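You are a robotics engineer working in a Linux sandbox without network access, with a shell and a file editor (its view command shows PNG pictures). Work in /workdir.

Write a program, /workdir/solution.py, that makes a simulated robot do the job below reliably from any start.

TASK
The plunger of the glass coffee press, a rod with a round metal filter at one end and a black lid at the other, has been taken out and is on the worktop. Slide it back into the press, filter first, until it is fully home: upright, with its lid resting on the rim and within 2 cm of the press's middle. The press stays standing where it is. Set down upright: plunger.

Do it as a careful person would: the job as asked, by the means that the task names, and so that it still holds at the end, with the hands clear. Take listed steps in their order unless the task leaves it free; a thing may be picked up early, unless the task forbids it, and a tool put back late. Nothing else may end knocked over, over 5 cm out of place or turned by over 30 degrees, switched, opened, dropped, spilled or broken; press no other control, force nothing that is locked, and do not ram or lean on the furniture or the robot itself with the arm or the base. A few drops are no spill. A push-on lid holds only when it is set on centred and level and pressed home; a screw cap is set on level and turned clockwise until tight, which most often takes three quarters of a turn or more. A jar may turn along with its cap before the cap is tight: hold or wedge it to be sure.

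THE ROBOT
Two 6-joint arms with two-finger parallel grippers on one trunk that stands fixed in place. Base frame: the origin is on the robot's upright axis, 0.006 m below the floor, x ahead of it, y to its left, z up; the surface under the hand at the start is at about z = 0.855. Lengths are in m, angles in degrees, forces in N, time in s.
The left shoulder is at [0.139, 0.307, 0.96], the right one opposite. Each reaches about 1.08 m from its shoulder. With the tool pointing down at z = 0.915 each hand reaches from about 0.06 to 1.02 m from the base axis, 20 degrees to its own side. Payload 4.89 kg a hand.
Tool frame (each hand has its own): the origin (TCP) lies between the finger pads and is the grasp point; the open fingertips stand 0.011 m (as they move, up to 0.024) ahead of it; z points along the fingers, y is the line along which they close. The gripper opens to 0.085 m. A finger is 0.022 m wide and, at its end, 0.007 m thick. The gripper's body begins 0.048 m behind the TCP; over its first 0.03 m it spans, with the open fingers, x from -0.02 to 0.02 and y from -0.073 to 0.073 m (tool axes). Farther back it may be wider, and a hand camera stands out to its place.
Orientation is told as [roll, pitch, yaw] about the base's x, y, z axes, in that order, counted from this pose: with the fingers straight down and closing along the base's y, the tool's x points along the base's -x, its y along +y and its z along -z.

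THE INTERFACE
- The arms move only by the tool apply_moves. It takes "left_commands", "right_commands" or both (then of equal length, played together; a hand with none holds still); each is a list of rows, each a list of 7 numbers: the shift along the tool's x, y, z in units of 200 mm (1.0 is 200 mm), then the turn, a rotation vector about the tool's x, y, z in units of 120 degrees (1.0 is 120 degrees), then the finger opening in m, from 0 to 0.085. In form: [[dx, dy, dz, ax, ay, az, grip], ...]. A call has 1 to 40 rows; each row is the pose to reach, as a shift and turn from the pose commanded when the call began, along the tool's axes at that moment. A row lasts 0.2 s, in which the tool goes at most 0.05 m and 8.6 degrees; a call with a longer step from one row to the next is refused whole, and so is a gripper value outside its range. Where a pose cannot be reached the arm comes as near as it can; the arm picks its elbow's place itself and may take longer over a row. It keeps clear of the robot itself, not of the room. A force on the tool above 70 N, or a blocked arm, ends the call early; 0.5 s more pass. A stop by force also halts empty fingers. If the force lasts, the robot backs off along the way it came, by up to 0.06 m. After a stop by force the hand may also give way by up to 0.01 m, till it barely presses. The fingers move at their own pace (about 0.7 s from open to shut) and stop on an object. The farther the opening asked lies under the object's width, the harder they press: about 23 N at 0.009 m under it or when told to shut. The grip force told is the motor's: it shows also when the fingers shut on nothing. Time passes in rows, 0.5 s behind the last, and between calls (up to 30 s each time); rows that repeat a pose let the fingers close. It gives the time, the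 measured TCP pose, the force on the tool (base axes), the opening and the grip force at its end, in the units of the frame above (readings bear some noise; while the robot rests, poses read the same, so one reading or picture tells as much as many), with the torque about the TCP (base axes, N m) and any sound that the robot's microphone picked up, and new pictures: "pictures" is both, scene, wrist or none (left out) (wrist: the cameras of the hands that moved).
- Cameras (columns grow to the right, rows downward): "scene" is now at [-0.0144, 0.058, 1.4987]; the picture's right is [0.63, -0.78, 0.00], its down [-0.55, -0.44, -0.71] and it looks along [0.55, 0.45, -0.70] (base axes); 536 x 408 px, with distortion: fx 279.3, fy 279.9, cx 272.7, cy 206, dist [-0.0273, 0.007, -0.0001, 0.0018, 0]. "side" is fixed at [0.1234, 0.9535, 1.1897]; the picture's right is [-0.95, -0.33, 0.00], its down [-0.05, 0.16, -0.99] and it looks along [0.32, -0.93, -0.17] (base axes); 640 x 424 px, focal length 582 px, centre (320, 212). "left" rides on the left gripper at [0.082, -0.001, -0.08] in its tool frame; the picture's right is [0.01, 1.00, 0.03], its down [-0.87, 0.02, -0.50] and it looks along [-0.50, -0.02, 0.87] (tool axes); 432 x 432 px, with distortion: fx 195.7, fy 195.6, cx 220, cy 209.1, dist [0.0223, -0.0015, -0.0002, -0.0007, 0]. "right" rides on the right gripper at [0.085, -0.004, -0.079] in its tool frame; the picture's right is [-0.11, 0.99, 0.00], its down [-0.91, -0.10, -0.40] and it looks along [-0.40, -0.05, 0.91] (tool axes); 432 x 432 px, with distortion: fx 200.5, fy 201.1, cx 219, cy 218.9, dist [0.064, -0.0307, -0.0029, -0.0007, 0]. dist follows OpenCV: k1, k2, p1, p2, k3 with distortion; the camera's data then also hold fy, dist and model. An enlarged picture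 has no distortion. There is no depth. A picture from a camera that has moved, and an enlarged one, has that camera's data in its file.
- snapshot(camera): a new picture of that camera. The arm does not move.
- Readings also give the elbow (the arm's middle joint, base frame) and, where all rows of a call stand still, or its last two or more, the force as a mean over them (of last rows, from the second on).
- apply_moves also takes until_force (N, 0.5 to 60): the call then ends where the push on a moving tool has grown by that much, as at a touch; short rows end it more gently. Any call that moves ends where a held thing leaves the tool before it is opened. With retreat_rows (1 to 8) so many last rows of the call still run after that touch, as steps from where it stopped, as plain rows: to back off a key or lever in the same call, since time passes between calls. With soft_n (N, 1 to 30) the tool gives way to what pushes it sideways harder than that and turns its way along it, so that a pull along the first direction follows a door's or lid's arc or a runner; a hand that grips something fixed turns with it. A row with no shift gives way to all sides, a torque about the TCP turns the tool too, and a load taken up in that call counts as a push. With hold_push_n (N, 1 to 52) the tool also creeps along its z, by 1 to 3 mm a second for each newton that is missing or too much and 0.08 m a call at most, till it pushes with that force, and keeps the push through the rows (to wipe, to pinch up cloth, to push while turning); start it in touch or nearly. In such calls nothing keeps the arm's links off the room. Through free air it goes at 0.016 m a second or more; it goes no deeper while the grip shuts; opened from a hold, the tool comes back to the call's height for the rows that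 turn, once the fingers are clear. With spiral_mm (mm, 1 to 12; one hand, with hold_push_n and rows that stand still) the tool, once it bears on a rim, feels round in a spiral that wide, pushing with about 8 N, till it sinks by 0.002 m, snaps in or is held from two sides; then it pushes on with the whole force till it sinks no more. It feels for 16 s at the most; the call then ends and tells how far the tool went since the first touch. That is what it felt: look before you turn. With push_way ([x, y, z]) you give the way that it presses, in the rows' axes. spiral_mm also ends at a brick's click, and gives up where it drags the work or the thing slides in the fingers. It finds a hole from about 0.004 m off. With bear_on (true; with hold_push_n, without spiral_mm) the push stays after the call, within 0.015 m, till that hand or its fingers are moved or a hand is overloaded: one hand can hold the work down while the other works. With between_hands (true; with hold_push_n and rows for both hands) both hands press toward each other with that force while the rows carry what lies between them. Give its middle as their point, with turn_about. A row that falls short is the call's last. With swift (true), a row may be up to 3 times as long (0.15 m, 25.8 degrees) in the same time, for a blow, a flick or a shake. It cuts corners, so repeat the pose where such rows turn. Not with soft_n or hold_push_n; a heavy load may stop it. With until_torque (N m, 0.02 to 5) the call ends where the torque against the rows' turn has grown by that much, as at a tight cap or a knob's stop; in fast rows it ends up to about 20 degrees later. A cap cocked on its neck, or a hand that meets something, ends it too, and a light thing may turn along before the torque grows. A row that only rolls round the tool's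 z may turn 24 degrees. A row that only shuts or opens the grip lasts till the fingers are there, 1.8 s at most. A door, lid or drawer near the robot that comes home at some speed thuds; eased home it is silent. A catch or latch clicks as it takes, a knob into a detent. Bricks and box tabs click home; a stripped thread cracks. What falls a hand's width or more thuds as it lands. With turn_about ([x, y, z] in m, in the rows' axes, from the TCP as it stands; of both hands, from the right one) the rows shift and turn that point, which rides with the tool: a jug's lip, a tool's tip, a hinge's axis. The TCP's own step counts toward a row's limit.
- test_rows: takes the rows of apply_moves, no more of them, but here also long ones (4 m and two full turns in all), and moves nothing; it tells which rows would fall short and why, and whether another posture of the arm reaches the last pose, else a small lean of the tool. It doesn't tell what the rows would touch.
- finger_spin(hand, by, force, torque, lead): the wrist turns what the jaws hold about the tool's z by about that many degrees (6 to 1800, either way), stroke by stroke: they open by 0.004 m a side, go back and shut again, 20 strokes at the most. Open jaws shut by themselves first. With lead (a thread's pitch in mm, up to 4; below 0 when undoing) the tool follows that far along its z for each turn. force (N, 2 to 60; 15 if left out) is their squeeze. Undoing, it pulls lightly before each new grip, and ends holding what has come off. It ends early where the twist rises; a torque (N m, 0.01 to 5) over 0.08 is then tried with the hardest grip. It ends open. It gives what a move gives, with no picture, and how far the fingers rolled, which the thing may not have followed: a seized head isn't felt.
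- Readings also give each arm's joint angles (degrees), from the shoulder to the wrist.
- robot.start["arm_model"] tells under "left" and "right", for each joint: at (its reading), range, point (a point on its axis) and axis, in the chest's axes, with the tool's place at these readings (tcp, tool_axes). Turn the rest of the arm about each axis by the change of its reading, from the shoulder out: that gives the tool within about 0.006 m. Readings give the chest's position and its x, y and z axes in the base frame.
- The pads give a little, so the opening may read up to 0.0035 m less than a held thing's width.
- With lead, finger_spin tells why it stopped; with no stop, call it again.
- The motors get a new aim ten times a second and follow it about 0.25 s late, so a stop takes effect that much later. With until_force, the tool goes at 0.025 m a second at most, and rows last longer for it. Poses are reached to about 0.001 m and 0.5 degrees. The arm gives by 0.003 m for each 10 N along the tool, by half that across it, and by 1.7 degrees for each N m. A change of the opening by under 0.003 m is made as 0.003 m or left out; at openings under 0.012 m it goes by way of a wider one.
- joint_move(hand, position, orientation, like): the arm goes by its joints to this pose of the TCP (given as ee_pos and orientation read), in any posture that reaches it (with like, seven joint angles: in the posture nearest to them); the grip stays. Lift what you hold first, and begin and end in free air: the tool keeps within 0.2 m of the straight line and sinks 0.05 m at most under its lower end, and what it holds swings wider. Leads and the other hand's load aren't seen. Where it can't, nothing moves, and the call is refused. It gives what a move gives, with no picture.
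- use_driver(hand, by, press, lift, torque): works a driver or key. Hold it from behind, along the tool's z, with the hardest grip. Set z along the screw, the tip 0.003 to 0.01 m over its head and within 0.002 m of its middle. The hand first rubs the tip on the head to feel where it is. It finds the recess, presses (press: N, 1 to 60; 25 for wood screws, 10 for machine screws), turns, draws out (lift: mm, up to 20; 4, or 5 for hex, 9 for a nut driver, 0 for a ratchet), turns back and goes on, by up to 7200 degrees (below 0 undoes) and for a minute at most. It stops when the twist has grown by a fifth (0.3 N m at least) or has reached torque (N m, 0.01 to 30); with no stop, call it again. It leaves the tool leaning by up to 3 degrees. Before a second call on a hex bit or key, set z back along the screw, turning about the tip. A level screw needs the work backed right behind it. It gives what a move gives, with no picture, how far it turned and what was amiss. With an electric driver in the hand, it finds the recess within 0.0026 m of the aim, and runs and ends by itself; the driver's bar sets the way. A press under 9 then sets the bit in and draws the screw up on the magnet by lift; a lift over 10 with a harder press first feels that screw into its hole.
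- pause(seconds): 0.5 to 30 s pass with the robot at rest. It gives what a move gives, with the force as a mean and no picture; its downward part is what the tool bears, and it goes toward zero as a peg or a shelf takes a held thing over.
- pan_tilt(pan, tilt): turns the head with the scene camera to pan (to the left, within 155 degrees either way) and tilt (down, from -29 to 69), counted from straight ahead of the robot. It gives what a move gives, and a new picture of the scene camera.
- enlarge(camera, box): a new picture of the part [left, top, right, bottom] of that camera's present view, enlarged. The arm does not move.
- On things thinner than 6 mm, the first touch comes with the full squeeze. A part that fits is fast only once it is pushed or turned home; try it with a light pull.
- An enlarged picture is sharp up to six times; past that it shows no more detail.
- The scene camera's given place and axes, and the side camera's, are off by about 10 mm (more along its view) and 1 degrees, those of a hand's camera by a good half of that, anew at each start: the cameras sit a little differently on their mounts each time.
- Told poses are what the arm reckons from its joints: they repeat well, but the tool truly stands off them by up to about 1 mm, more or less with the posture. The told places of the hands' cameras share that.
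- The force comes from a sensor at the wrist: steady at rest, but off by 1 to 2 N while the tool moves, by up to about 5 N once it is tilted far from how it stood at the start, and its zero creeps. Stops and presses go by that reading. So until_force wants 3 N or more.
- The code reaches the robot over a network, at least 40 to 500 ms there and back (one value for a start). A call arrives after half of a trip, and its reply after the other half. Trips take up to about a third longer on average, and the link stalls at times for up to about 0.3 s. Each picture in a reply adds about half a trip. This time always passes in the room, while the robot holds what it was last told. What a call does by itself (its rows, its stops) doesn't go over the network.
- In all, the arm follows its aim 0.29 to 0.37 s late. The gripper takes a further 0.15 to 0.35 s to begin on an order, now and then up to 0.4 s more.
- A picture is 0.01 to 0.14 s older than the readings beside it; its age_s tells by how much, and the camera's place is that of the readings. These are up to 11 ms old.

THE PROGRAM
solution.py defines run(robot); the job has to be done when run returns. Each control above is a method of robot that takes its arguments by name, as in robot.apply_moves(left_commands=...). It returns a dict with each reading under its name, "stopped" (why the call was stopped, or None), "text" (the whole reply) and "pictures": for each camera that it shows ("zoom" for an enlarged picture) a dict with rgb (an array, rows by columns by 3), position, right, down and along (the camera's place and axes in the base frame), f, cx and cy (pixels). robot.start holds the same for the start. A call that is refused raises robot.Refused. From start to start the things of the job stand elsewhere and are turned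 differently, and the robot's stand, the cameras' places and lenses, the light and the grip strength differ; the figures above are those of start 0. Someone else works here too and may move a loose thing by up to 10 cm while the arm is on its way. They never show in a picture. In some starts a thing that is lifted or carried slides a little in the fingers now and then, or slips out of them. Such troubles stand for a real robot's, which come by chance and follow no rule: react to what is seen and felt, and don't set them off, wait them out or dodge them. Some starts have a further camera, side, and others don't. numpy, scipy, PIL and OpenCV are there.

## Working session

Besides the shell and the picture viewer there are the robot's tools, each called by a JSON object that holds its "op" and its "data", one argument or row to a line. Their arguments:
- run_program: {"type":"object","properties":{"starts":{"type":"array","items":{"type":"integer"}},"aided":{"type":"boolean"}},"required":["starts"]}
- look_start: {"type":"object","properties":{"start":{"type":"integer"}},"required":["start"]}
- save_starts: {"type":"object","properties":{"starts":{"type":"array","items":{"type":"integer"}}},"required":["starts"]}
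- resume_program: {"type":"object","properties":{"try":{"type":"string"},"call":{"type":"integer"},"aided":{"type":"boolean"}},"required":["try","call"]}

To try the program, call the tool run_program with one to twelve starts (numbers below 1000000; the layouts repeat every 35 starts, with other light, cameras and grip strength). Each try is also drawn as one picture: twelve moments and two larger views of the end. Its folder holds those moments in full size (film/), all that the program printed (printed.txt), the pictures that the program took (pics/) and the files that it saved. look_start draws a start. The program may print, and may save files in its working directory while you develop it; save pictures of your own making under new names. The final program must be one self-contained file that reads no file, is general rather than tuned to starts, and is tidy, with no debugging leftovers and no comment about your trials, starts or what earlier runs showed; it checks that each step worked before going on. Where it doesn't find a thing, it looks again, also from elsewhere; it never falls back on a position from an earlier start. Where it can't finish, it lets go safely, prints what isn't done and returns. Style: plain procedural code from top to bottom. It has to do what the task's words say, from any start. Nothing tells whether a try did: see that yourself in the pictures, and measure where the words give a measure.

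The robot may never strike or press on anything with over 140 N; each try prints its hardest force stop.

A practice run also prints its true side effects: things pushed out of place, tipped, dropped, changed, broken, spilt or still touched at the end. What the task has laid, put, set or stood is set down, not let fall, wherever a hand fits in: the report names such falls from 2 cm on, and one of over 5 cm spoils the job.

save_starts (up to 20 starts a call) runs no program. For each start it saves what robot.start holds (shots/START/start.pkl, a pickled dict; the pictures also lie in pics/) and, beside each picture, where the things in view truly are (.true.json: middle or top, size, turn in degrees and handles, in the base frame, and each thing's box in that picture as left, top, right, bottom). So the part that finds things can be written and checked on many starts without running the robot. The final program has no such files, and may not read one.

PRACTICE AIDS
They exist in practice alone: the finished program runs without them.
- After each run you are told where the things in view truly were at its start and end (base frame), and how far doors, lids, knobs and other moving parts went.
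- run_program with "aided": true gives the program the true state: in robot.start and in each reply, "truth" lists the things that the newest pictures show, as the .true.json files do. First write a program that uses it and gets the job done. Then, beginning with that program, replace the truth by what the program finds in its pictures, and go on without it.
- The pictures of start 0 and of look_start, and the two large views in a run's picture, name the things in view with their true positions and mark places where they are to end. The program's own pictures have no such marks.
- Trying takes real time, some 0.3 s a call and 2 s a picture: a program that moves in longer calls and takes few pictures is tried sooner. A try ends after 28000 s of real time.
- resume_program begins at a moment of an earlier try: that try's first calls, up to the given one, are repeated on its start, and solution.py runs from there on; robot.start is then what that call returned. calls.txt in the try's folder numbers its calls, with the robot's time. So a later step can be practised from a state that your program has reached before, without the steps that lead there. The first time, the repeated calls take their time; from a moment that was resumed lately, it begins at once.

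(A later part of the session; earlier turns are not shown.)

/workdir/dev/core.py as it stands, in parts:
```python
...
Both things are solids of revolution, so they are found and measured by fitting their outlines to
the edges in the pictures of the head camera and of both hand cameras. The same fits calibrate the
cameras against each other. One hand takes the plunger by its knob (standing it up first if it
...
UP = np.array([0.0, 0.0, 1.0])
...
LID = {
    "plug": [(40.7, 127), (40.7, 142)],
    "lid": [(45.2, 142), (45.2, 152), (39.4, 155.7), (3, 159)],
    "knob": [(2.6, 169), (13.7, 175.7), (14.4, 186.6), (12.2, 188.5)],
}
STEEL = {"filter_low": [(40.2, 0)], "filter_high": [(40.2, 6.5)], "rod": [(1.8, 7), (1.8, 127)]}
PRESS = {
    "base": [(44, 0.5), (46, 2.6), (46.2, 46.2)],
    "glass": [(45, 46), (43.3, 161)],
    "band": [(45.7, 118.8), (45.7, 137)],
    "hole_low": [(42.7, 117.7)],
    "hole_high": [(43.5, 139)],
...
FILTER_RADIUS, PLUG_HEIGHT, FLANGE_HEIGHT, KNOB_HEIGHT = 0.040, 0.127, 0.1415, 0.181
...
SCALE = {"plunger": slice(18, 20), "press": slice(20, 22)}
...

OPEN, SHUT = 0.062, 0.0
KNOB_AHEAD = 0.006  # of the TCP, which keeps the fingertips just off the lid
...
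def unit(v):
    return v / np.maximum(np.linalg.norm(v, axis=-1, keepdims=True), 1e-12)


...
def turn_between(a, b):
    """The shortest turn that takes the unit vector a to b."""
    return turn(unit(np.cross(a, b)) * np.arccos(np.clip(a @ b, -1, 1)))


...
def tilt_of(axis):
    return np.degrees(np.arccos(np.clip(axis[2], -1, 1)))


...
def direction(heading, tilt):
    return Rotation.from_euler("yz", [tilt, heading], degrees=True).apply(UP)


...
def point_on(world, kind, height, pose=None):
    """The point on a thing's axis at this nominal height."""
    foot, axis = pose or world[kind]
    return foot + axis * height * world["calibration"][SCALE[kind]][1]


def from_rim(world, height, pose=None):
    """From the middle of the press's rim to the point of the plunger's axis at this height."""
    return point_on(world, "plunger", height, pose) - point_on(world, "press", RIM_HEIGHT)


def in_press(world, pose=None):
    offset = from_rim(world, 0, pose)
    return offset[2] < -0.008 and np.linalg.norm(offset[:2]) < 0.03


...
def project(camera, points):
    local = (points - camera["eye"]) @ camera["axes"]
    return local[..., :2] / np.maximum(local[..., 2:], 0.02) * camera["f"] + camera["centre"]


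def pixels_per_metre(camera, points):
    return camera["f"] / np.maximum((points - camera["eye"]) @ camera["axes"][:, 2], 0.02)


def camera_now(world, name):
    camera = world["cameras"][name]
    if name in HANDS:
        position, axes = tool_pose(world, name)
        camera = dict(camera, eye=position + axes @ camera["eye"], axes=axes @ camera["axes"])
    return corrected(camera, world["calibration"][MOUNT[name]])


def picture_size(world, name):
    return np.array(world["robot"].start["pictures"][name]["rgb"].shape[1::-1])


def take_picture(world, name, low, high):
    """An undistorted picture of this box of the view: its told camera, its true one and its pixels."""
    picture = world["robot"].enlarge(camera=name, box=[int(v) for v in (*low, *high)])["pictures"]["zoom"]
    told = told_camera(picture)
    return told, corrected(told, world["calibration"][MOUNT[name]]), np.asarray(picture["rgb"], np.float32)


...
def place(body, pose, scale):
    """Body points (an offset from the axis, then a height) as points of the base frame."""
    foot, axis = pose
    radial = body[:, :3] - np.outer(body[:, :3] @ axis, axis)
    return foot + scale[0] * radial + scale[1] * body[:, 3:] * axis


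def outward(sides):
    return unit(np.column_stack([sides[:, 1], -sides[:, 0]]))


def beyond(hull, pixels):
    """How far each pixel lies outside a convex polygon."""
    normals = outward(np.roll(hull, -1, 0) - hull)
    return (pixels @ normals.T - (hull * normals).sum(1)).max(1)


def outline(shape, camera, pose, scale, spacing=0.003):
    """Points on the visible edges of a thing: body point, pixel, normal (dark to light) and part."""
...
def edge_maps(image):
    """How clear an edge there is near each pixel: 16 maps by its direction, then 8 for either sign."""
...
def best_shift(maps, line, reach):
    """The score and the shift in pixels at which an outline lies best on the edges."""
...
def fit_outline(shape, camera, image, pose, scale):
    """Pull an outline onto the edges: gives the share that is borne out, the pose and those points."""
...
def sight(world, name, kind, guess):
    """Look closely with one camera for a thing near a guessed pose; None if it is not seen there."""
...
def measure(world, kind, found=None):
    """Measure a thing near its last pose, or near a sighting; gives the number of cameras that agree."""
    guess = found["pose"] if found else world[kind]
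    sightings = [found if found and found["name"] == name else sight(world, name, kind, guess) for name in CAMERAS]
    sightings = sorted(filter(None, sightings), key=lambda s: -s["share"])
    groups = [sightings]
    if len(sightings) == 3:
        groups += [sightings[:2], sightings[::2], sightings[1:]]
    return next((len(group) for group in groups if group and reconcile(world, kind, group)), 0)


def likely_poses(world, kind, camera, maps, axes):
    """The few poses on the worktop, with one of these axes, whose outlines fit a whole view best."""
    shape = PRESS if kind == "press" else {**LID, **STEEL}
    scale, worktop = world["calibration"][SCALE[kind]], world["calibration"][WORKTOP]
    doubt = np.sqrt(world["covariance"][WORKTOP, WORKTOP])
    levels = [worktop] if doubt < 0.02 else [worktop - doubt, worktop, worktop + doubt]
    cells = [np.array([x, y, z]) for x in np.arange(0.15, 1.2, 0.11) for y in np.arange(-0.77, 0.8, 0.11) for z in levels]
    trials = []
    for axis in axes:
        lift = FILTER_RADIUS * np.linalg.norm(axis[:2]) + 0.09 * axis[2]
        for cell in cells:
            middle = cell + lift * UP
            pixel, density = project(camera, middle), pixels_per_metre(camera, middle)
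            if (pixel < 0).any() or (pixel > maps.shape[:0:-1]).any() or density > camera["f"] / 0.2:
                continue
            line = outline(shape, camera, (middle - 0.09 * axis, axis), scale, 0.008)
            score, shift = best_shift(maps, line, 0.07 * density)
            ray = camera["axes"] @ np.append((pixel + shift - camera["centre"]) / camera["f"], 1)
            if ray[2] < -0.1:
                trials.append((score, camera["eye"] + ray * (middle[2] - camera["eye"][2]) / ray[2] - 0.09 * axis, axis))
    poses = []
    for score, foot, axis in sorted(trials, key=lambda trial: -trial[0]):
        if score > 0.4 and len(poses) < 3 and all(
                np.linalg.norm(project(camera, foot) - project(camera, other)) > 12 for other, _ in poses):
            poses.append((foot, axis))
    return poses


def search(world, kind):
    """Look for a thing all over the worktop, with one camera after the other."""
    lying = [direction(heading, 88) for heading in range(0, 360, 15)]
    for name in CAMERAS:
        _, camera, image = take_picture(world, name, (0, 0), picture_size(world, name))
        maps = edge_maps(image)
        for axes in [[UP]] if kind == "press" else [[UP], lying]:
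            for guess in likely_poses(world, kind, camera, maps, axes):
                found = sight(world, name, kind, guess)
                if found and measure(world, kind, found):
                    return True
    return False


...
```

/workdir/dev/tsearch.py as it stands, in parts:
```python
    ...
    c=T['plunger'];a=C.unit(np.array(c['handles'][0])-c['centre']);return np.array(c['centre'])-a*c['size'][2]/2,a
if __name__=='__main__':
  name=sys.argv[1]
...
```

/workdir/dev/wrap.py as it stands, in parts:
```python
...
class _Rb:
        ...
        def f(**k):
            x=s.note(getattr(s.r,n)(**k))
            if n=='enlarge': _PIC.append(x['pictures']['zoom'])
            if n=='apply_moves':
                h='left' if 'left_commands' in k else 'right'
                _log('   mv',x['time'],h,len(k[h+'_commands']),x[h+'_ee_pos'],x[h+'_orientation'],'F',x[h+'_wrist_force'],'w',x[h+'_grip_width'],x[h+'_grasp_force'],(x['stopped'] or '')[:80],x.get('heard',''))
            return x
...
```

{"op": "run_program", "data": {
  "starts": [0,1,54],
  "aided": true
}}

```text
start 0: the program ran to its end; ended at 87 s after 61 calls; force stops 0; side effects: none; picture: runs/008_start0/film.png
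truly, at the start (base frame, m): plunger middle [0.564, 0.35, 0.949], turned -106.0 degrees; press top [0.436, 0.113, 0.866], turned -175.0 degrees; coffee press middle [0.411, 0.111, 0.936], turned -175.0 degrees; flask cap middle [0.65, 0.044, 0.982], turned -14.0 degrees; flask cap middle [0.641, 0.171, 0.984], turned 177.0 degrees; vacuum flask middle [0.65, 0.044, 0.917], turned -14.0 degrees; travel mug middle [0.641, 0.171, 0.919], turned 177.0 degrees; top brewing unit drawer middle [0.515, 0.016, 0.74], slid to 0.0 (shut 0.0, open 0.443); tap spout middle [0.692, 0.705, 1.109], turned to 0.0 degrees (shut 0.0, open 60.0); flask cap middle [0.771, 0.404, 1.074], turned -28.0 degrees
truly, at the end (base frame, m): plunger middle [0.437, 0.114, 0.97], turned -106.0 degrees; press top [0.436, 0.113, 0.866], turned -175.0 degrees
truly, parts that move: top brewing unit drawer slides from 0 (shut) to 443 (open) mm: 0 at the start, 0 to 0 on the way, 0 at the end; tap spout turns from 0 (shut) to 60 (open) degrees: 0 at the start, 0 to 0 on the way, 0 at the end; tap lever turns from 0 (shut) to 40 (open) degrees: -0 at the start, -0 to -0 on the way, -0 at the end
Done: the plunger is home, with its lid on the rim of the press.

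start 1: the program ran to its end; ended at 97 s after 66 calls; force stops 0; side effects: none; picture: runs/008_start1/film.png
truly, at the start (base frame, m): plunger middle [0.838, 0.08, 0.966], turned 42.0 degrees; coffee press middle [0.894, -0.073, 0.952], turned 179.0 degrees; canister lid middle [1.0, 0.187, 1.009], turned 118.0 degrees
truly, at the end (base frame, m): plunger middle [0.919, -0.073, 0.987], turned 40.0 degrees
truly, parts that move: top brewing unit drawer slides from 0 (shut) to 451 (open) mm: 0 at the start, 0 to 0 on the way, 0 at the end; second brewing unit drawer slides from 0 (shut) to 451 (open) mm: 0 at the start, 0 to 0 on the way, 0 at the end
Done: the plunger is home, with its lid on the rim of the press.

start 54: the program ran to its end; ended at 249 s after 194 calls; force stops 0; side effects: none; picture: runs/008_start54/film.png
truly, at the start (base frame, m): plunger middle [0.432, 0.025, 0.928], turned 135.0 degrees; coffee press middle [0.483, -0.302, 0.967], turned -94.0 degrees
truly, at the end (base frame, m): plunger middle [0.432, 0.025, 0.928], turned 135.0 degrees; coffee press middle [0.485, -0.299, 0.967], turned -96.0 degrees; mug middle [0.719, -0.226, 0.928], turned 89.0 degrees; top brewing unit drawer middle [0.485, -0.121, 0.764], slid to 0.0 (shut 0.0, open 0.461)
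truly, parts that move: top brewing unit drawer slides from 0 (shut) to 461 (open) mm: 0 at the start, 0 to 0 on the way, 0 at the end
Setback: the fingers missed the knob.
Setback: the plunger is no longer where it was.
Setback: the fingers missed the knob.
Setback: the fingers missed the knob.
Setback: the fingers missed the knob.
Setback: the fingers missed the knob.
Setback: the plunger is no longer where it was.
Setback: the fingers missed the knob.
Setback: the fingers missed the knob.
Not done: the plunger has not been seen fully home in the press.
```

```bash
cd /workdir; head -60 runs/008_start0/dev.txt | cut -c1-200
```

```text
> search press
 see 3 press s:0.80 l:- r:0.74 2 ok at [0.4423 0.1116 0.8389] tilt 0.0 ERR foot [  6.3  -1.6 -16.1] top [  6.3  -1.6 -16.1] [1.041 1.041 1.042 1.04  0.839]
> search plunger
 see 6 plunger s:0.89 l:0.79 r:- 2 ok at [0.5702 0.3499 0.8476] tilt 0.6 ERR foot [ 6.2 -0.1 -6.9] top [ 4.6 -0.9 -6.9] [1.02  1.016 1.021 1.018 0.85 ]
> watch
   mv 8.8 left 20 [0.3863, 0.6103, 1.3197] [0.3, -30.0, -72.4] F [-0.7, 0.2, -0.4] w 0.0851 0.0  
   mv 14.1 right 22 [0.3859, -0.1481, 1.3196] [-0.1, -30.0, 72.3] F [-0.3, 0.1, -0.2] w 0.0851 0.1  
 see 9 press s:0.78 l:0.92 r:0.77 3 ok at [0.4379 0.1131 0.8553] tilt 0.0 ERR foot [ 1.9 -0.1  0.3] top [ 1.9 -0.1  0.3] [1.008 1.002 1.008 1.009 0.855]
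 see 12 plunger s:0.83 l:0.76 r:0.77 3 ok at [0.5641 0.3503 0.8549] tilt 0.2 ERR foot [0.1 0.3 0.4] top [-0.4 -0.1  0.4] [1.004 0.992 1.006 1.005 0.854]
> pick_up
   mv 26.5 left 29 [0.5281, 0.3628, 1.1115] [-0.2, -25.0, -23.3] F [-0.4, 0.2, -0.2] w 0.0623 0.1  
 see 15 plunger s:0.82 l:0.76 r:0.79 3 ok at [0.5638 0.3501 0.856 ] tilt 0.2 ERR foot [-0.2  0.1  1.5] top [-0.6 -0.2  1.5] [1.004 0.99  1.006 1.004 0.856]
   mv 29.6 left 3 [0.5437, 0.358, 1.0823] [0.5, -25.0, -23.2] F [0.1, 0.6, 0.4] w 0.0623 0.0  
   mv 32.9 left 12 [0.5606, 0.3508, 1.0404] [0.1, -25.3, -23.5] F [0.2, 0.5, -0.3] w 0.0623 0.0  
 see 18 plunger s:0.82 l:0.75 r:0.80 3 ok at [0.5638 0.3501 0.8562] tilt 0.2 ERR foot [-0.2  0.1  1.7] top [-0.7 -0.2  1.7] [1.004 0.99  1.007 1.004 0.856]
   mv 36.3 left 2 [0.5606, 0.3508, 1.0405] [0.1, -25.3, -23.4] F [0.0, 0.6, -0.3] w 0.0289 22.7  
   mv 40.0 left 14 [0.5612, 0.3512, 1.2377] [0.1, -25.3, -23.5] F [-0.3, 0.1, -2.0] w 0.0289 22.4  
> enter_press
   mv 43.9 left 15 [0.4364, 0.1127, 1.2361] [0.0, -25.0, -23.3] F [0.4, -0.3, -1.1] w 0.0289 22.5  
 see 21 press s:0.59 l:X r:0.66 2 ok at [0.4365 0.1136 0.8558] tilt 0.0 ERR foot [0.5 0.5 0.8] top [0.5 0.5 0.8] [1.005 0.99  1.007 1.004 0.856]
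 see 24 plunger s:0.77 l:0.88 r:0.76 3 ok at [0.4386 0.1125 1.0526] tilt 0.3 ERR foot [-0.4  0.5  2.1] top [ 0.2 -0.2  2.1] [1.004 0.99  1.006 1.003 0.856]
   mv 49.4 left 7 [0.4342, 0.1144, 1.2092] [0.0, -25.0, -23.3] F [-0.2, 0.1, -1.1] w 0.0289 22.4  
   mv 53.5 left 16 [0.4346, 0.1144, 1.1793] [-0.1, -25.0, -23.3] F [-0.6, 0.3, -1.6] w 0.0289 22.5  
> push_home
   mv 57.8 left 17 [0.4331, 0.1139, 1.0954] [0.0, -25.0, -23.3] F [-0.4, 0.0, -0.8] w 0.0289 22.6  
 see 27 press s:0.52 l:X r:0.61 2 ok at [0.4365 0.1137 0.8558] tilt 0.0 ERR foot [0.5 0.5 0.8] top [0.5 0.5 0.8] [1.005 0.99  1.007 1.002 0.856]
 see 30 plunger s:0.79 l:0.87 r:0.83 3 ok at [0.4361 0.1142 0.9115] tilt 0.5 ERR foot [1.1 1.2 2. ] top [ 0.9 -0.3  1.9] [1.005 0.99  1.006 1.002 0.856]
   mv 62.2 left 1 [0.4338, 0.1152, 1.095] [0.0, -25.0, -23.3] F [-0.1, -0.3, -1.3] w 0.0289 22.4  
   mv 68.1 left 28 [0.4341, 0.115, 1.0608] [0.0, -25.1, -23.3] F [0.0, -0.1, 0.4] w 0.0289 22.8 stopped in row 25 (left hand): the force on the tool changed by as much as was a 
 see 33 press s:0.51 l:X r:0.50 2 ok at [0.4365 0.1136 0.8559] tilt 0.0 ERR foot [0.5 0.4 0.9] top [0.5 0.4 0.9] [1.005 0.99  1.007 1.003 0.856]
 see 36 plunger s:X l:0.57 r:0.64 2 ok at [0.4382 0.1151 0.8765] tilt 0.7 ERR foot [1.2 1.1 1. ] top [-0.2 -0.6  1. ] [1.005 0.99  1.007 1.002 0.856]
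> let_go left
   mv 73.3 left 2 [0.4342, 0.115, 1.0607] [0.0, -25.0, -23.3] F [0.3, 0.0, -0.4] w 0.0616 0.1  
   mv 75.5 left 6 [0.4025, 0.1287, 1.1327] [0.0, -25.1, -23.3] F [0.6, 0.2, -1.0] w 0.0616 0.1  
> watch
   mv 80.2 left 19 [0.3809, 0.3749, 1.3261] [-0.1, -30.0, -77.6] F [-0.5, -0.3, -1.0] w 0.0616 0.1  
   mv 81.8 right 3 [0.3802, -0.1466, 1.3253] [0.0, -30.4, 77.6] F [0.2, -0.1, -0.9] w 0.0851 0.2  
 see 39 press s:X l:0.50 r:0.45 2 ok at [0.4363 0.1132 0.8559] tilt 0.0 ERR foot [0.3 0.  0.9] top [0.3 0.  0.9] [1.005 0.989 1.007 1.001 0.856]
 see 42 plunger s:0.65 l:0.61 r:0.69 3 ok at [0.4374 0.1141 0.8762] tilt 0.1 ERR foot [0.4 0.1 0.7] top [ 0.3 -0.2  0.7] [1.006 0.99  1.006 1.001 0.856]
cpu 5.524476179
```

```bash
cd /workdir; head -22 runs/008_start54/dev.txt | cut -c1-170; cat > dev/show.py <<'E'
import sys,pickle,cv2,numpy as np
sys.path.insert(0,'/workdir/dev')
import core as C
class Fake:
    def __init__(s,p): s.p=p;s.start={'pictures':{'scene':{'rgb':np.zeros((408,536,3))},'left':{'rgb':np.zeros((432,432,3))},'right':{'rgb':np.zeros((432,432,3))}}}
    def enlarge(s,**k): return {'pictures':{'zoom':s.p}}
fo=C.fit_outline;fits=[]
def rec(*a,**k):
    r=fo(*a,**k);fits.append((r,a,k));return r
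C.fit_outline=rec
def replay(e,guess=None):
    w=dict(e['world'],robot=Fake(e['pic']),reading=e['reading']);fits.clear()
    return C.sight(w,e['name'],e['kind'],guess or e['guess'])
def draw(e,label=''):
    if 'pic' not in e: im=e['rgb'][:,:,::-1].copy()
    else:
        r=replay(e);im=(255*(e['pic']['rgb'][:,:,::-1]/255.)**0.6).astype('uint8').copy()
        if fits:
            (sh,pose,line),a,k=max(fits,key=lambda f:f[0][0])
            for p in C.outline(a[0],a[1],pose,a[4])['pixel']: cv2.circle(im,tuple(np.round(p).astype(int).tolist()),1,(0,0,255),-1)
            for p in line['pixel']: cv2.circle(im,tuple(np.round(p).astype(int).tolist()),1,(0,255,0),-1)
            label+=' %s %s %.2f %s'%(e['name'],e['kind'],sh,'ok' if r else 'X')
    H,W=im.shape[:2];x=(W-H)//2;im=cv2.resize(im[:,x:x+H] if 'pic' in e else im,(380,380),interpolation=cv2.INTER_AREA);cv2.putText(im,label,(4,16),0,0.5,(0,255,255),1);return im
def sheet(ims,n=4):
    while len(ims)%n: ims.append(ims[0]*0)
    cv2.imwrite('/workdir/pics/a.png',np.vstack([np.hstack(ims[i:i+n]) for i in range(0,len(ims),n)]))
if __name__=='__main__':
    ims=[]
    for a in sys.argv[1:]:
        if not a.isdigit(): P=pickle.load(open(f'/workdir/runs/{a}/pics.pkl','rb'))
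        else: ims.append(draw(P[int(a)-1],a))
    sheet(ims)
E
python dev/show.py 008_start54 5 6 7 8 9 008_start0 20 34 37
```

```text
> search press
 see 4 press s:0.86 l:0.77 r:0.75 3 ok at [ 0.4762 -0.2798  0.8872] tilt 0.0 ERR foot [-8.7 -4.2  4.2] top [-8.7 -4.2  4.2] [1.039 1.039 1.041 1.038 0.887]
> search plunger
 see 8 plunger s:0.49 l:X r:X 1 ok at [ 0.422  -0.2487  0.9092] tilt 8.6 ERR foot [  74.7 -223.8  -13.4] top [ -62.  -332.9  161.3] [1.039 1.039 1.041 1.038 0.887]
> watch
   mv 9.5 left 18 [0.3804, 0.0111, 1.3578] [0.1, -30.0, -75.9] F [1.6, -1.7, 1.1] w 0.0851 0.0  
   mv 14.3 right 19 [0.3804, -0.5398, 1.3572] [0.0, -30.0, 76.0] F [-0.1, 0.1, -0.1] w 0.0851 0.1  
 see 11 press s:0.84 l:0.81 r:0.77 3 ok at [ 0.4858 -0.2762  0.8814] tilt 0.0 ERR foot [ 0.9 -0.6 -1.6] top [ 0.9 -0.6 -1.6] [1.048 1.048 1.052 1.046 0.881]
> search plunger
 see 18 plunger s:X l:X r:X s:0.50 l:0.47 r:0.60 3 REJECT  [1.048 1.048 1.052 1.046 0.881]
 see 18 plunger  2 ok at [ 0.4918 -0.2726  0.8612] tilt 2.7 ERR foot [ 144.5 -247.7  -61.4] top [ -27.1 -349.6  118.7] [1.072 1.06  1.053 1.049 0.88 ]
> pick_up
   mv 28.2 right 27 [0.4473, -0.292, 1.1289] [0.9, -27.5, 18.2] F [-0.3, -1.5, 1.5] w 0.0624 0.1  
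 see 21 plunger s:0.46 l:X r:0.56 2 ok at [ 0.4801 -0.2762  0.8645] tilt 2.1 ERR foot [ 132.8 -251.2  -58.1] top [ -23.7 -348.9  121.5] [1.068 1.056 1.051 1.045 0.88 ]
   mv 31.1 right 3 [0.4683, -0.2841, 1.1027] [1.1, -23.3, 18.2] F [-0.6, -0.7, 1.2] w 0.0624 0.1  
   mv 34.4 right 12 [0.4838, -0.2789, 1.0658] [1.0, -23.3, 18.2] F [0.2, -0.1, 2.1] w 0.0624 0.2 stopped in row 12 (right hand): the force on the tool changed by as much 
 see 24 plunger s:X l:X r:0.59 1 ok at [ 0.4912 -0.2762  0.8635] tilt 1.9 ERR foot [ 143.9 -251.2  -59.1] top [ -25.7 -348.6  120.5] [1.068 1.056 1.051 1.045 0.88 ]
> let_go right
   mv 37.1 right 2 [0.4836, -0.2789, 1.0659] [1.1, -23.4, 18.1] F [0.2, -0.4, 1.2] w 0.0624 0.1  
   mv 39.3 right 6 [0.4535, -0.2909, 1.1394] [1.1, -23.1, 18.5] F [0.5, -1.4, 0.5] w 0.0624 0.0  
SETBACK pick_up the fingers missed the knob
> watch
```

View /workdir/pics/a.png

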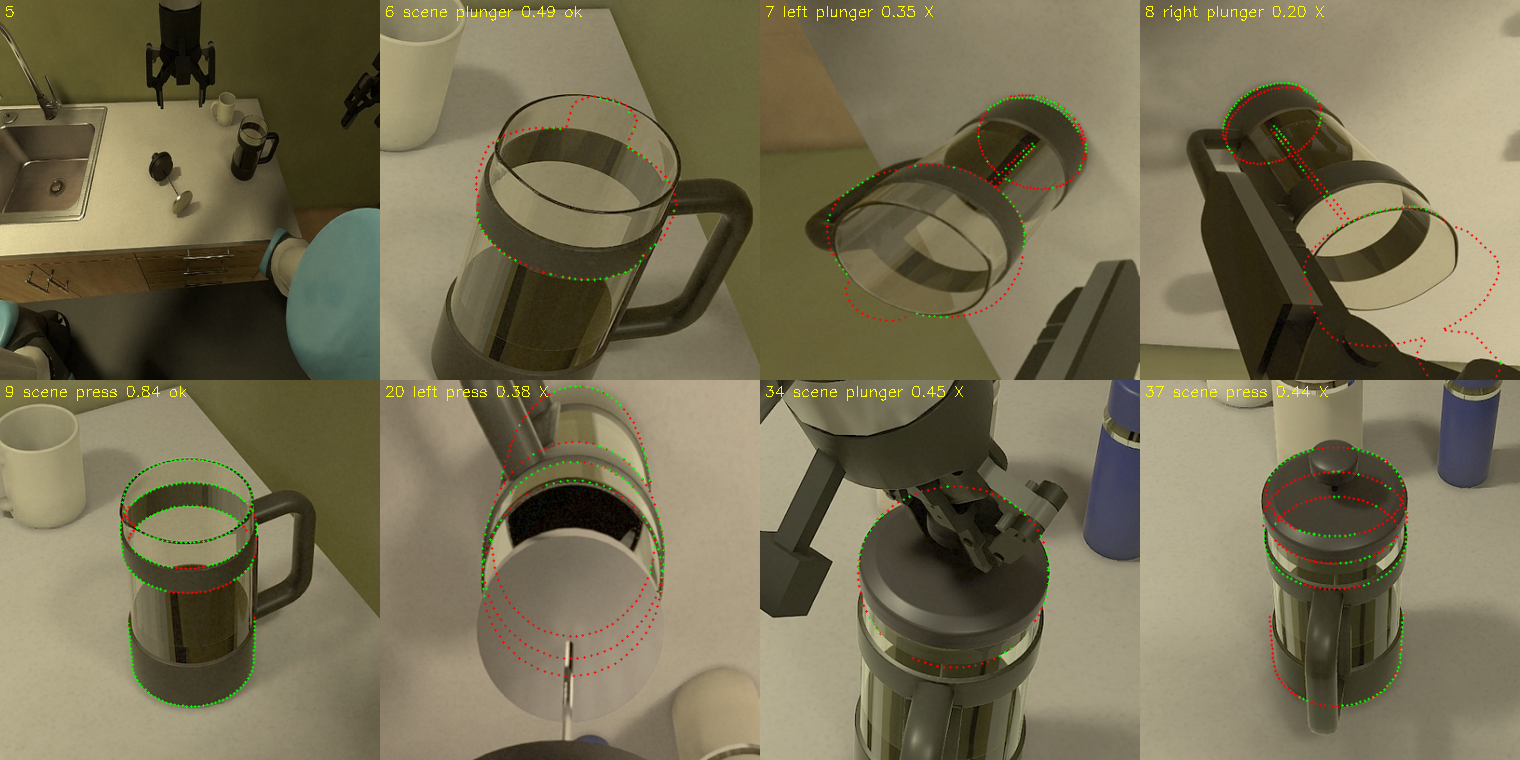

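```bash
cd /workdir/dev; cat > ed.py <<'E'
def edit(*pairs,f='/workdir/dev/core.py'):
    s=open(f).read()
    for a,b in zip(pairs[::2],pairs[1::2]):
        assert s.count(a)==1,(s.count(a),a)
        s=s.replace(a,b)
    open(f,'w').write(s)
def func(name,new,f='/workdir/dev/core.py'):
    s=open(f).read();i=s.index('\ndef '+name+'(')+1;j=s.find('\n\n\n',i)
    s=s[:i]+new.strip('\n')+(s[j:] if j>0 else '\n')
    open(f,'w').write(s)
E
python - <<'E'
from ed import *
func('outline','''
def silhouette(profile, camera, pose, scale):
    """The corners of a convex part's outline, as body points and as pixels."""
    across = unit(np.cross(pose[1], np.eye(3)[np.argmin(abs(pose[1]))]))
    angles = np.linspace(0, 2 * np.pi, 64, endpoint=False)
    ring = np.outer(np.cos(angles), across) + np.outer(np.sin(angles), np.cross(pose[1], across))
    body = np.vstack([np.column_stack([ring * r, np.full(len(ring), h)]) for r, h in profile]) / 1000
    pixels = project(camera, place(body, pose, scale))
    corners = cv2.convexHull(pixels.astype(np.float32), returnPoints=False)[:, 0]
    return body[corners], pixels[corners]


def outline(shape, camera, pose, scale, spacing=0.003):
    """Points on the visible edges of a thing: body point, pixel, normal (dark to light) and part."""
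    hulls = {part: silhouette(profile, camera, pose, scale) for part, profile in shape.items()}
    eye_height = 1000 * (camera["eye"] - pose[0]) @ pose[1]
    remoteness = {part: max(profile[0][1] - eye_height, eye_height - profile[-1][1]) for part, profile in shape.items()}
    columns = []
    for part, (corners, hull) in hulls.items():
        millimetre = 0.001 * pixels_per_metre(camera, place(corners, pose, scale)).max()
        sides = np.roll(hull, -1, 0) - hull
        run_up = np.append(0, np.cumsum(np.linalg.norm(sides, axis=1) + 1e-9))
        stops = np.arange(0, run_up[-1], 1000 * spacing * millimetre)
        side = np.searchsorted(run_up[:-1], stops, side="right") - 1
        share = ((stops - run_up[side]) / np.diff(run_up)[side])[:, None]
        body = corners[side] * (1 - share) + np.roll(corners, -1, 0)[side] * share
        pixels, normals = project(camera, place(body, pose, scale)), outward(sides[side])

        seen, covers = np.full(len(body), part != "glass"), list(camera.get("covers", []))
        if part == "base":
            covers.append(hulls["glass"][1])
        elif part in ("hole_low", "hole_high"):
            seen = beyond(hulls["hole_low" if part == "hole_high" else "hole_high"][1], pixels) < -2 * millimetre
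            normals = -normals
        elif part not in PRESS:
            covers += [hulls[other][1] for other in shape
                       if other != part and (remoteness[other] < remoteness[part] or {part, other} <= set(LID))]
        for cover in covers:
            seen &= beyond(cover, pixels) > millimetre
        columns.append((body[seen], pixels[seen], normals[seen], np.full(seen.sum(), part)))
    return dict(zip(("body", "pixel", "normal", "part"), map(np.concatenate, zip(*columns))))
''')
func('sight','''
def lid_lightness(camera, image, pose, scale):
    """The share of the lid's area that is too light to be black plastic."""
    mask = np.zeros(image.shape[:2], np.uint8)
    cv2.fillConvexPoly(mask, np.int32(silhouette(LID["lid"], camera, pose, scale)[1]), 1)
    grey = image.mean(2)
    return np.mean(grey[mask > 0] > 0.65 * np.percentile(grey, 85)) if mask.any() else 1.0


def plausible(world, kind, camera, image, pose, guess):
    """Whether a fitted outline can be the thing: the empty press and the plunger resemble each other."""
    if np.linalg.norm(point_on(world, kind, PLUG_HEIGHT, pose) - point_on(world, kind, PLUG_HEIGHT, guess)) > 0.15:
        return False
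    if kind == "press":
        return tilt_of(pose[1]) < 6
    if in_press(world, guess) and from_rim(world, FLANGE_HEIGHT, pose)[2] < -0.012:
        return False
    return bool(world["holder"]) or lid_lightness(camera, image, pose, world["calibration"][SCALE[kind]]) < 0.25


def sight(world, name, kind, guess):
    """Look closely with one camera for a thing near a guessed pose; None if it is not seen there."""
    shape = PRESS if kind == "press" else LID if in_press(world, guess) else PLUNGER
    scale = world["calibration"][SCALE[kind]]
    camera, size = camera_now(world, name), picture_size(world, name)
    ends = np.array([point_on(world, kind, h, guess) for h in (0.12 if shape is LID else 0, 0.16)])
    pixels, border = project(camera, ends), 0.08 * pixels_per_metre(camera, ends)[:, None]
    if (pixels < 0).any() or (pixels > size).any():
        return None
    low, high = np.maximum((pixels - border).min(0), 0), np.minimum((pixels + border).max(0), size)
    told, camera, image = take_picture(world, name, low, high)
    if kind == "press" and "plunger" in world and (world["holder"] or in_press(world)):
        camera["covers"] = [silhouette(profile, camera, world["plunger"], scale)[1]
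                            for profile in (LID if in_press(world) else PLUNGER).values()]

    density = pixels_per_metre(camera, ends.mean(0))
    shrink = min(1.0, 400 / density)
    small = dict(camera, f=camera["f"] * shrink, centre=(camera["centre"] + 0.5) * shrink - 0.5,
                 covers=[cover * shrink for cover in camera.get("covers", [])])
    maps = edge_maps(cv2.resize(image, None, fx=shrink, fy=shrink, interpolation=cv2.INTER_AREA))
    image = cv2.GaussianBlur(image, (0, 0), 0.8)

    def slid_onto_edges(lean):
        axis = turn_between(UP, guess[1]) @ lean
        foot = guess[0] + PLUG_HEIGHT * (guess[1] - axis)
        score, shift = best_shift(maps, outline(shape, small, (foot, axis), scale, 0.006), 0.04 * density * shrink)
        return score, (foot + camera["axes"][:, :2] @ shift / (density * shrink), axis)

    starts = [guess, slid_onto_edges(UP)[1]]
    if shape is PLUNGER:
        leans = [direction(heading, tilt) for tilt in (8, 16, 25) for heading in range(0, 360, 30)]
        starts.append(max(map(slid_onto_edges, leans), key=lambda trial: trial[0])[1])
    fits = [fit_outline(shape, camera, image, start, scale) for start in starts]
    fits = [fit for fit in fits if fit[0] > FAIR_FIT and plausible(world, kind, camera, image, fit[1], guess)]
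    if not fits:
        return None
    share, pose, line = max(fits, key=lambda fit: fit[0])
    return {"name": name, "told": told, "pose": pose, "line": line, "share": share}
''')
edit('PRESS = {\n','PLUNGER = {**LID, **STEEL}\nPRESS = {\n',
'shape = PRESS if kind == "press" else {**LID, **STEEL}','shape = PRESS if kind == "press" else PLUNGER',
'OPEN, SHUT =','FAIR_FIT, GOOD_FIT = 0.45, 0.6  # shares of an outline that a picture bears out\n\nOPEN, SHUT =',
'''    groups = [sightings]
''','''    if not sightings or len(sightings) == 1 and sightings[0]["share"] < GOOD_FIT:
        return 0
    groups = [sightings]
''','if group and reconcile','if reconcile',
'if found and measure(','if found and found["share"] > GOOD_FIT and measure(')
E
cat core.py wrap.py > ../solution.py
cat > sumr.py <<'E'
import sys,glob,re,numpy as np
for d in sorted(glob.glob(f'/workdir/runs/{sys.argv[1]}_*'),key=lambda d:int(d.split('start')[-1])):
    try: L=open(d+'/dev.txt').read().split('\n')
    except: continue
    see=[l for l in L if l.startswith(' see')]
    stops=[l.split()[1] for l in L if 'stopped' in l]
    ph='';out=[]
    for l in L:
        if l.startswith('>'): out.append(l.split()[1][:5]+':')
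        if l.startswith(' see'):
            out.append(('P' if ' press' in l else 'L')+re.search(r'(\d) (ok|REJ)',l)[1]+('!' if 'REJ' in l else ''))
        if 'stopped' in l: out.append('STOP')
        if 'thud' in l: out.append('THUD')
        if l.startswith('SETB'): out.append('['+l[8:]+']')
    print(d.split('start')[-1],' '.join(out).replace(': ',':'))
E
```

```text
(no output)
```

{"op": "run_program", "data": {
  "starts": [54,800049,12,13,14,15,16,17],
  "aided": true
}}

```text
start 54: the program ran to its end; ended at 140 s after 90 calls; force stops 0; side effects: none; picture: runs/009_start54/film.png
truly, at the start (base frame, m): plunger middle [0.432, 0.025, 0.928], turned 135.0 degrees; coffee press middle [0.483, -0.302, 0.967], turned -94.0 degrees
truly, at the end (base frame, m): plunger middle [0.485, -0.276, 1.003], turned -162.0 degrees
truly, parts that move: top brewing unit drawer slides from 0 (shut) to 461 (open) mm: 0 at the start, 0 to 0 on the way, 0 at the end; second brewing unit drawer slides from 0 (shut) to 461 (open) mm: 0 at the start, 0 to 0 on the way, 0 at the end
Done: the plunger is home, with its lid on the rim of the press.

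start 800049: the program ran to its end; ended at 128 s after 91 calls; force stops 0; side effects: none; picture: runs/009_start800049/film.png
truly, at the start (base frame, m): plunger middle [0.405, 0.095, 0.928], turned 114.0 degrees; coffee press middle [0.483, -0.302, 0.967], turned -94.0 degrees; top brewing unit drawer middle [0.485, -0.121, 0.764], slid to 0.0 (shut 0.0, open 0.461); mug middle [0.719, -0.226, 0.928], turned 89.0 degrees
truly, at the end (base frame, m): plunger middle [0.485, -0.276, 1.003], turned 111.0 degrees
truly, parts that move: top brewing unit drawer slides from 0 (shut) to 461 (open) mm: 0 at the start, 0 to 0 on the way, 0 at the end; tap lever turns from 0 (shut) to 40 (open) degrees: 0 at the start, 0 to 0 on the way, 0 at the end; second brewing unit drawer slides from 0 (shut) to 461 (open) mm: 0 at the start, 0 to 0 on the way, 0 at the end
Done: the plunger is home, with its lid on the rim of the press.

start 12: the program ran to its end; ended at 74 s after 60 calls; force stops 0; side effects: none; picture: runs/009_start12/film.png
truly, at the start (base frame, m): plunger middle [0.564, 0.235, 0.938], turned -109.0 degrees; coffee press middle [0.321, 0.17, 0.924], turned -44.0 degrees; tap spout middle [0.653, 0.662, 1.098], turned to 0.0 degrees (shut 0.0, open 60.0); flask cap middle [0.732, 0.348, 0.984], turned 40.0 degrees; vacuum flask middle [0.732, 0.348, 0.902], turned 40.0 degrees; mug middle [0.697, 0.212, 0.892], turned 94.0 degrees; tap lever middle [0.729, 0.611, 0.911], turned to -0.0 degrees (shut 0.0, open 40.0)
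truly, at the end (base frame, m): plunger middle [0.303, 0.187, 0.959], turned -109.0 degrees; tap spout middle [0.653, 0.662, 1.098], turned to 0.0 degrees (shut 0.0, open 60.0)
truly, parts that move: tap spout turns from 0 (shut) to 60 (open) degrees: 0 at the start, 0 to 0 on the way, 0 at the end; tap lever turns from 0 (shut) to 40 (open) degrees: -0 at the start, -0 to -0 on the way, -0 at the end; top brewing unit drawer slides from 0 (shut) to 443 (open) mm: 0 at the start, 0 to 0 on the way, 0 at the end
Done: the plunger is home, with its lid on the rim of the press.

start 13: the program ran to its end; ended at 75 s after 69 calls; force stops 0; side effects: none; picture: runs/009_start13/film.png
truly, at the start (base frame, m): plunger middle [0.558, 0.163, 0.94], turned 125.0 degrees; press top [0.303, -0.069, 0.857], turned 52.0 degrees; bag of sugar middle [0.658, 0.353, 0.91], turned 139.0 degrees; flask cap middle [0.701, 0.107, 0.972], turned 10.0 degrees; coffee press middle [0.318, -0.049, 0.926], turned 52.0 degrees; vacuum flask middle [0.701, 0.107, 0.907], turned 10.0 degrees; mug middle [0.684, -0.035, 0.892], turned 96.0 degrees; tap spout middle [0.593, 0.691, 1.099], turned to 0.0 degrees (shut 0.0, open 60.0)
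truly, at the end (base frame, m): plunger middle [0.303, -0.068, 0.96], turned 126.0 degrees
truly, parts that move: tap spout turns from 0 (shut) to 60 (open) degrees: 0 at the start, 0 to 0 on the way, 0 at the end; top brewing unit drawer slides from 0 (shut) to 443 (open) mm: 0 at the start, 0 to 0 on the way, 0 at the end
Done: the plunger is home, with its lid on the rim of the press.

start 14: the program ran to its end; ended at 84 s after 62 calls; force stops 0; side effects: none; picture: runs/009_start14/film.png
truly, at the start (base frame, m): plunger middle [0.529, 0.162, 0.971], turned 150.0 degrees; flask cap middle [0.646, 0.285, 1.1], turned 122.0 degrees; coffee press middle [0.432, -0.079, 0.957], turned 54.0 degrees; vacuum flask middle [0.646, 0.285, 0.983], turned 122.0 degrees; canister lid middle [0.684, -0.15, 1.015], turned 164.0 degrees; cocoa canister middle [0.684, -0.15, 0.945], turned 164.0 degrees; tap spout middle [0.673, 0.589, 1.136], turned to 0.0 degrees (shut 0.0, open 60.0); mug middle [0.68, 0.047, 0.919], turned 89.0 degrees; top brewing unit drawer middle [0.442, -0.11, 0.754], slid to 0.0 (shut 0.0, open 0.459); tap lever middle [0.747, 0.53, 0.943], turned to -0.0 degrees (shut 0.0, open 40.0)
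truly, at the end (base frame, m): plunger middle [0.418, -0.099, 0.992], turned 150.0 degrees; flask cap middle [0.646, 0.285, 1.1], turned 122.0 degrees
truly, parts that move: tap spout turns from 0 (shut) to 60 (open) degrees: 0 at the start, 0 to 0 on the way, 0 at the end; top brewing unit drawer slides from 0 (shut) to 459 (open) mm: 0 at the start, 0 to 0 on the way, 0 at the end; tap lever turns from 0 (shut) to 40 (open) degrees: -0 at the start, -0 to -0 on the way, -0 at the end
Done: the plunger is home, with its lid on the rim of the press.

start 15: the program ran to its end; ended at 76 s after 69 calls; force stops 0; side effects: none; picture: runs/009_start15/film.png
truly, at the start (base frame, m): plunger middle [0.592, 0.044, 0.95], turned -80.0 degrees; press top [0.399, -0.102, 0.867], turned -68.0 degrees; flask cap middle [0.628, 0.209, 0.982], turned -12.0 degrees; canister lid middle [0.644, -0.236, 0.993], turned -134.0 degrees; vacuum flask middle [0.628, 0.209, 0.918], turned -12.0 degrees; flask cap middle [0.754, 0.107, 0.996], turned 87.0 degrees; cocoa canister middle [0.644, -0.236, 0.925], turned -134.0 degrees; coffee press middle [0.408, -0.125, 0.937], turned -68.0 degrees; vacuum flask middle [0.754, 0.107, 0.914], turned 87.0 degrees; mug middle [0.678, -0.088, 0.899], turned 85.0 degrees; tap spout middle [0.759, 0.517, 1.109], turned to 0.0 degrees (shut 0.0, open 60.0); top brewing unit drawer middle [0.487, -0.139, 0.741], slid to 0.0 (shut 0.0, open 0.442)
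truly, at the end (base frame, m): plunger middle [0.399, -0.101, 0.971], turned -78.0 degrees; press top [0.399, -0.102, 0.867], turned -68.0 degrees; flask cap middle [0.628, 0.209, 0.982], turned -12.0 degrees; canister lid middle [0.644, -0.236, 0.993], turned -134.0 degrees
truly, parts that move: tap spout turns from 0 (shut) to 60 (open) degrees: 0 at the start, 0 to 0 on the way, 0 at the end; top brewing unit drawer slides from 0 (shut) to 442 (open) mm: 0 at the start, 0 to 0 on the way, 0 at the end
Done: the plunger is home, with its lid on the rim of the press.

start 16: the program ran to its end; ended at 75 s after 66 calls; force stops 0; side effects: none; picture: runs/009_start16/film.png
truly, at the start (base frame, m): plunger middle [0.28, 0.04, 0.962], turned -171.0 degrees; press top [0.434, -0.085, 0.877], turned -42.0 degrees; flask cap middle [0.568, -0.343, 0.994], turned 98.0 degrees; vacuum flask middle [0.568, -0.343, 0.929], turned 98.0 degrees; coffee press middle [0.452, -0.102, 0.948], turned -42.0 degrees; mug middle [0.675, -0.151, 0.909], turned 84.0 degrees; bag of sugar middle [0.706, 0.001, 0.931], turned 117.0 degrees; tap spout middle [0.734, 0.536, 1.123], turned to 0.0 degrees (shut 0.0, open 60.0); top brewing unit drawer middle [0.447, -0.126, 0.75], slid to 0.0 (shut 0.0, open 0.449); tap lever middle [0.801, 0.472, 0.934], turned to -0.0 degrees (shut 0.0, open 40.0)
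truly, at the end (base frame, m): plunger middle [0.433, -0.085, 0.983], turned -171.0 degrees; press top [0.434, -0.085, 0.877], turned -42.0 degrees; flask cap middle [0.568, -0.343, 0.994], turned 98.0 degrees
truly, parts that move: tap spout turns from 0 (shut) to 60 (open) degrees: 0 at the start, 0 to 0 on the way, 0 at the end; top brewing unit drawer slides from 0 (shut) to 449 (open) mm: 0 at the start, 0 to 0 on the way, 0 at the end; tap lever turns from 0 (shut) to 40 (open) degrees: -0 at the start, -0 to -0 on the way, -0 at the end
Done: the plunger is home, with its lid on the rim of the press.

start 17: the program ran to its end; ended at 66 s after 61 calls; force stops 0; side effects: none; picture: runs/009_start17/film.png
truly, at the start (base frame, m): plunger middle [0.412, 0.035, 0.941], turned -120.0 degrees; bag of sugar middle [0.67, 0.066, 0.911], turned 96.0 degrees; bag of sugar middle [0.632, -0.232, 0.911], turned 81.0 degrees; coffee press middle [0.374, -0.139, 0.927], turned 12.0 degrees; mug middle [0.634, -0.074, 0.893], turned 86.0 degrees; tap spout middle [0.694, 0.529, 1.099], turned to 0.0 degrees (shut 0.0, open 60.0); tap lever middle [0.762, 0.469, 0.913], turned to -0.0 degrees (shut 0.0, open 40.0); top brewing unit drawer middle [0.435, -0.126, 0.733], slid to 0.0 (shut 0.0, open 0.439)
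truly, at the end (base frame, m): plunger middle [0.351, -0.144, 0.961], turned -120.0 degrees
truly, parts that move: tap spout turns from 0 (shut) to 60 (open) degrees: 0 at the start, 0 to 0 on the way, 0 at the end; tap lever turns from 0 (shut) to 40 (open) degrees: -0 at the start, -0 to -0 on the way, -0 at the end; top brewing unit drawer slides from 0 (shut) to 439 (open) mm: 0 at the start, 0 to 0 on the way, 0 at the end
Done: the plunger is home, with its lid on the rim of the press.
```

```bash
cd /workdir; python dev/sumr.py 009
```

```text
12 searc:P1 searc:L2 watch:P3 L3 pick_:L3 L3 enter:P3 L3 push_:P3 L3 STOP P3 L2 let_g:watch:P3 L3
13 searc:P2 searc:L3 watch:P3 L3 pick_:L3 L3 enter:P3 L3 P3 L3 push_:P3 L3 STOP P3 L3! L2 let_g:watch:P3 L3! L2! L2! L2
14 searc:P2 searc:L3 watch:P3 L3 pick_:L3 L3 enter:P3 L3 push_:P3 L3 STOP P3 L3! L2! L2 let_g:watch:P3 L3! L2
15 searc:P2 searc:L3 watch:P3 L3 pick_:L3 L3 enter:P2 L3 P3 L3 push_:P3 L3 STOP P3! P2! P2 L3 let_g:watch:P3 L3
16 searc:P1 searc:L1 watch:P3 L3 pick_:L3 L3 enter:P3 L3 P3 L3 push_:P3 L3 STOP P3 L3 let_g:watch:P3 L3! L2! L2! L2
17 searc:P2 searc:L2 watch:P3 L2 pick_:L3 L3 enter:P3 L3 push_:P3 L3 STOP P3 L3! L2 let_g:watch:P3 L3
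54 searc:P3 searc:L2 watch:P3 L3 stand:L2 L2 L1 set_d:STOP let_g:watch:P3 L3 pick_:L3 L3 enter:P3 L3 push_:P3 L3 STOP P3 L3 let_g:watch:P3 L3
800049 searc:P2 searc:L2 watch:P3 L3 stand:L3 L3 L2 set_d:STOP let_g:watch:P3 L3 pick_:L3 L3 enter:P3 L3 push_:P3 L3 STOP P3 L3 let_g:watch:P3 L3
```

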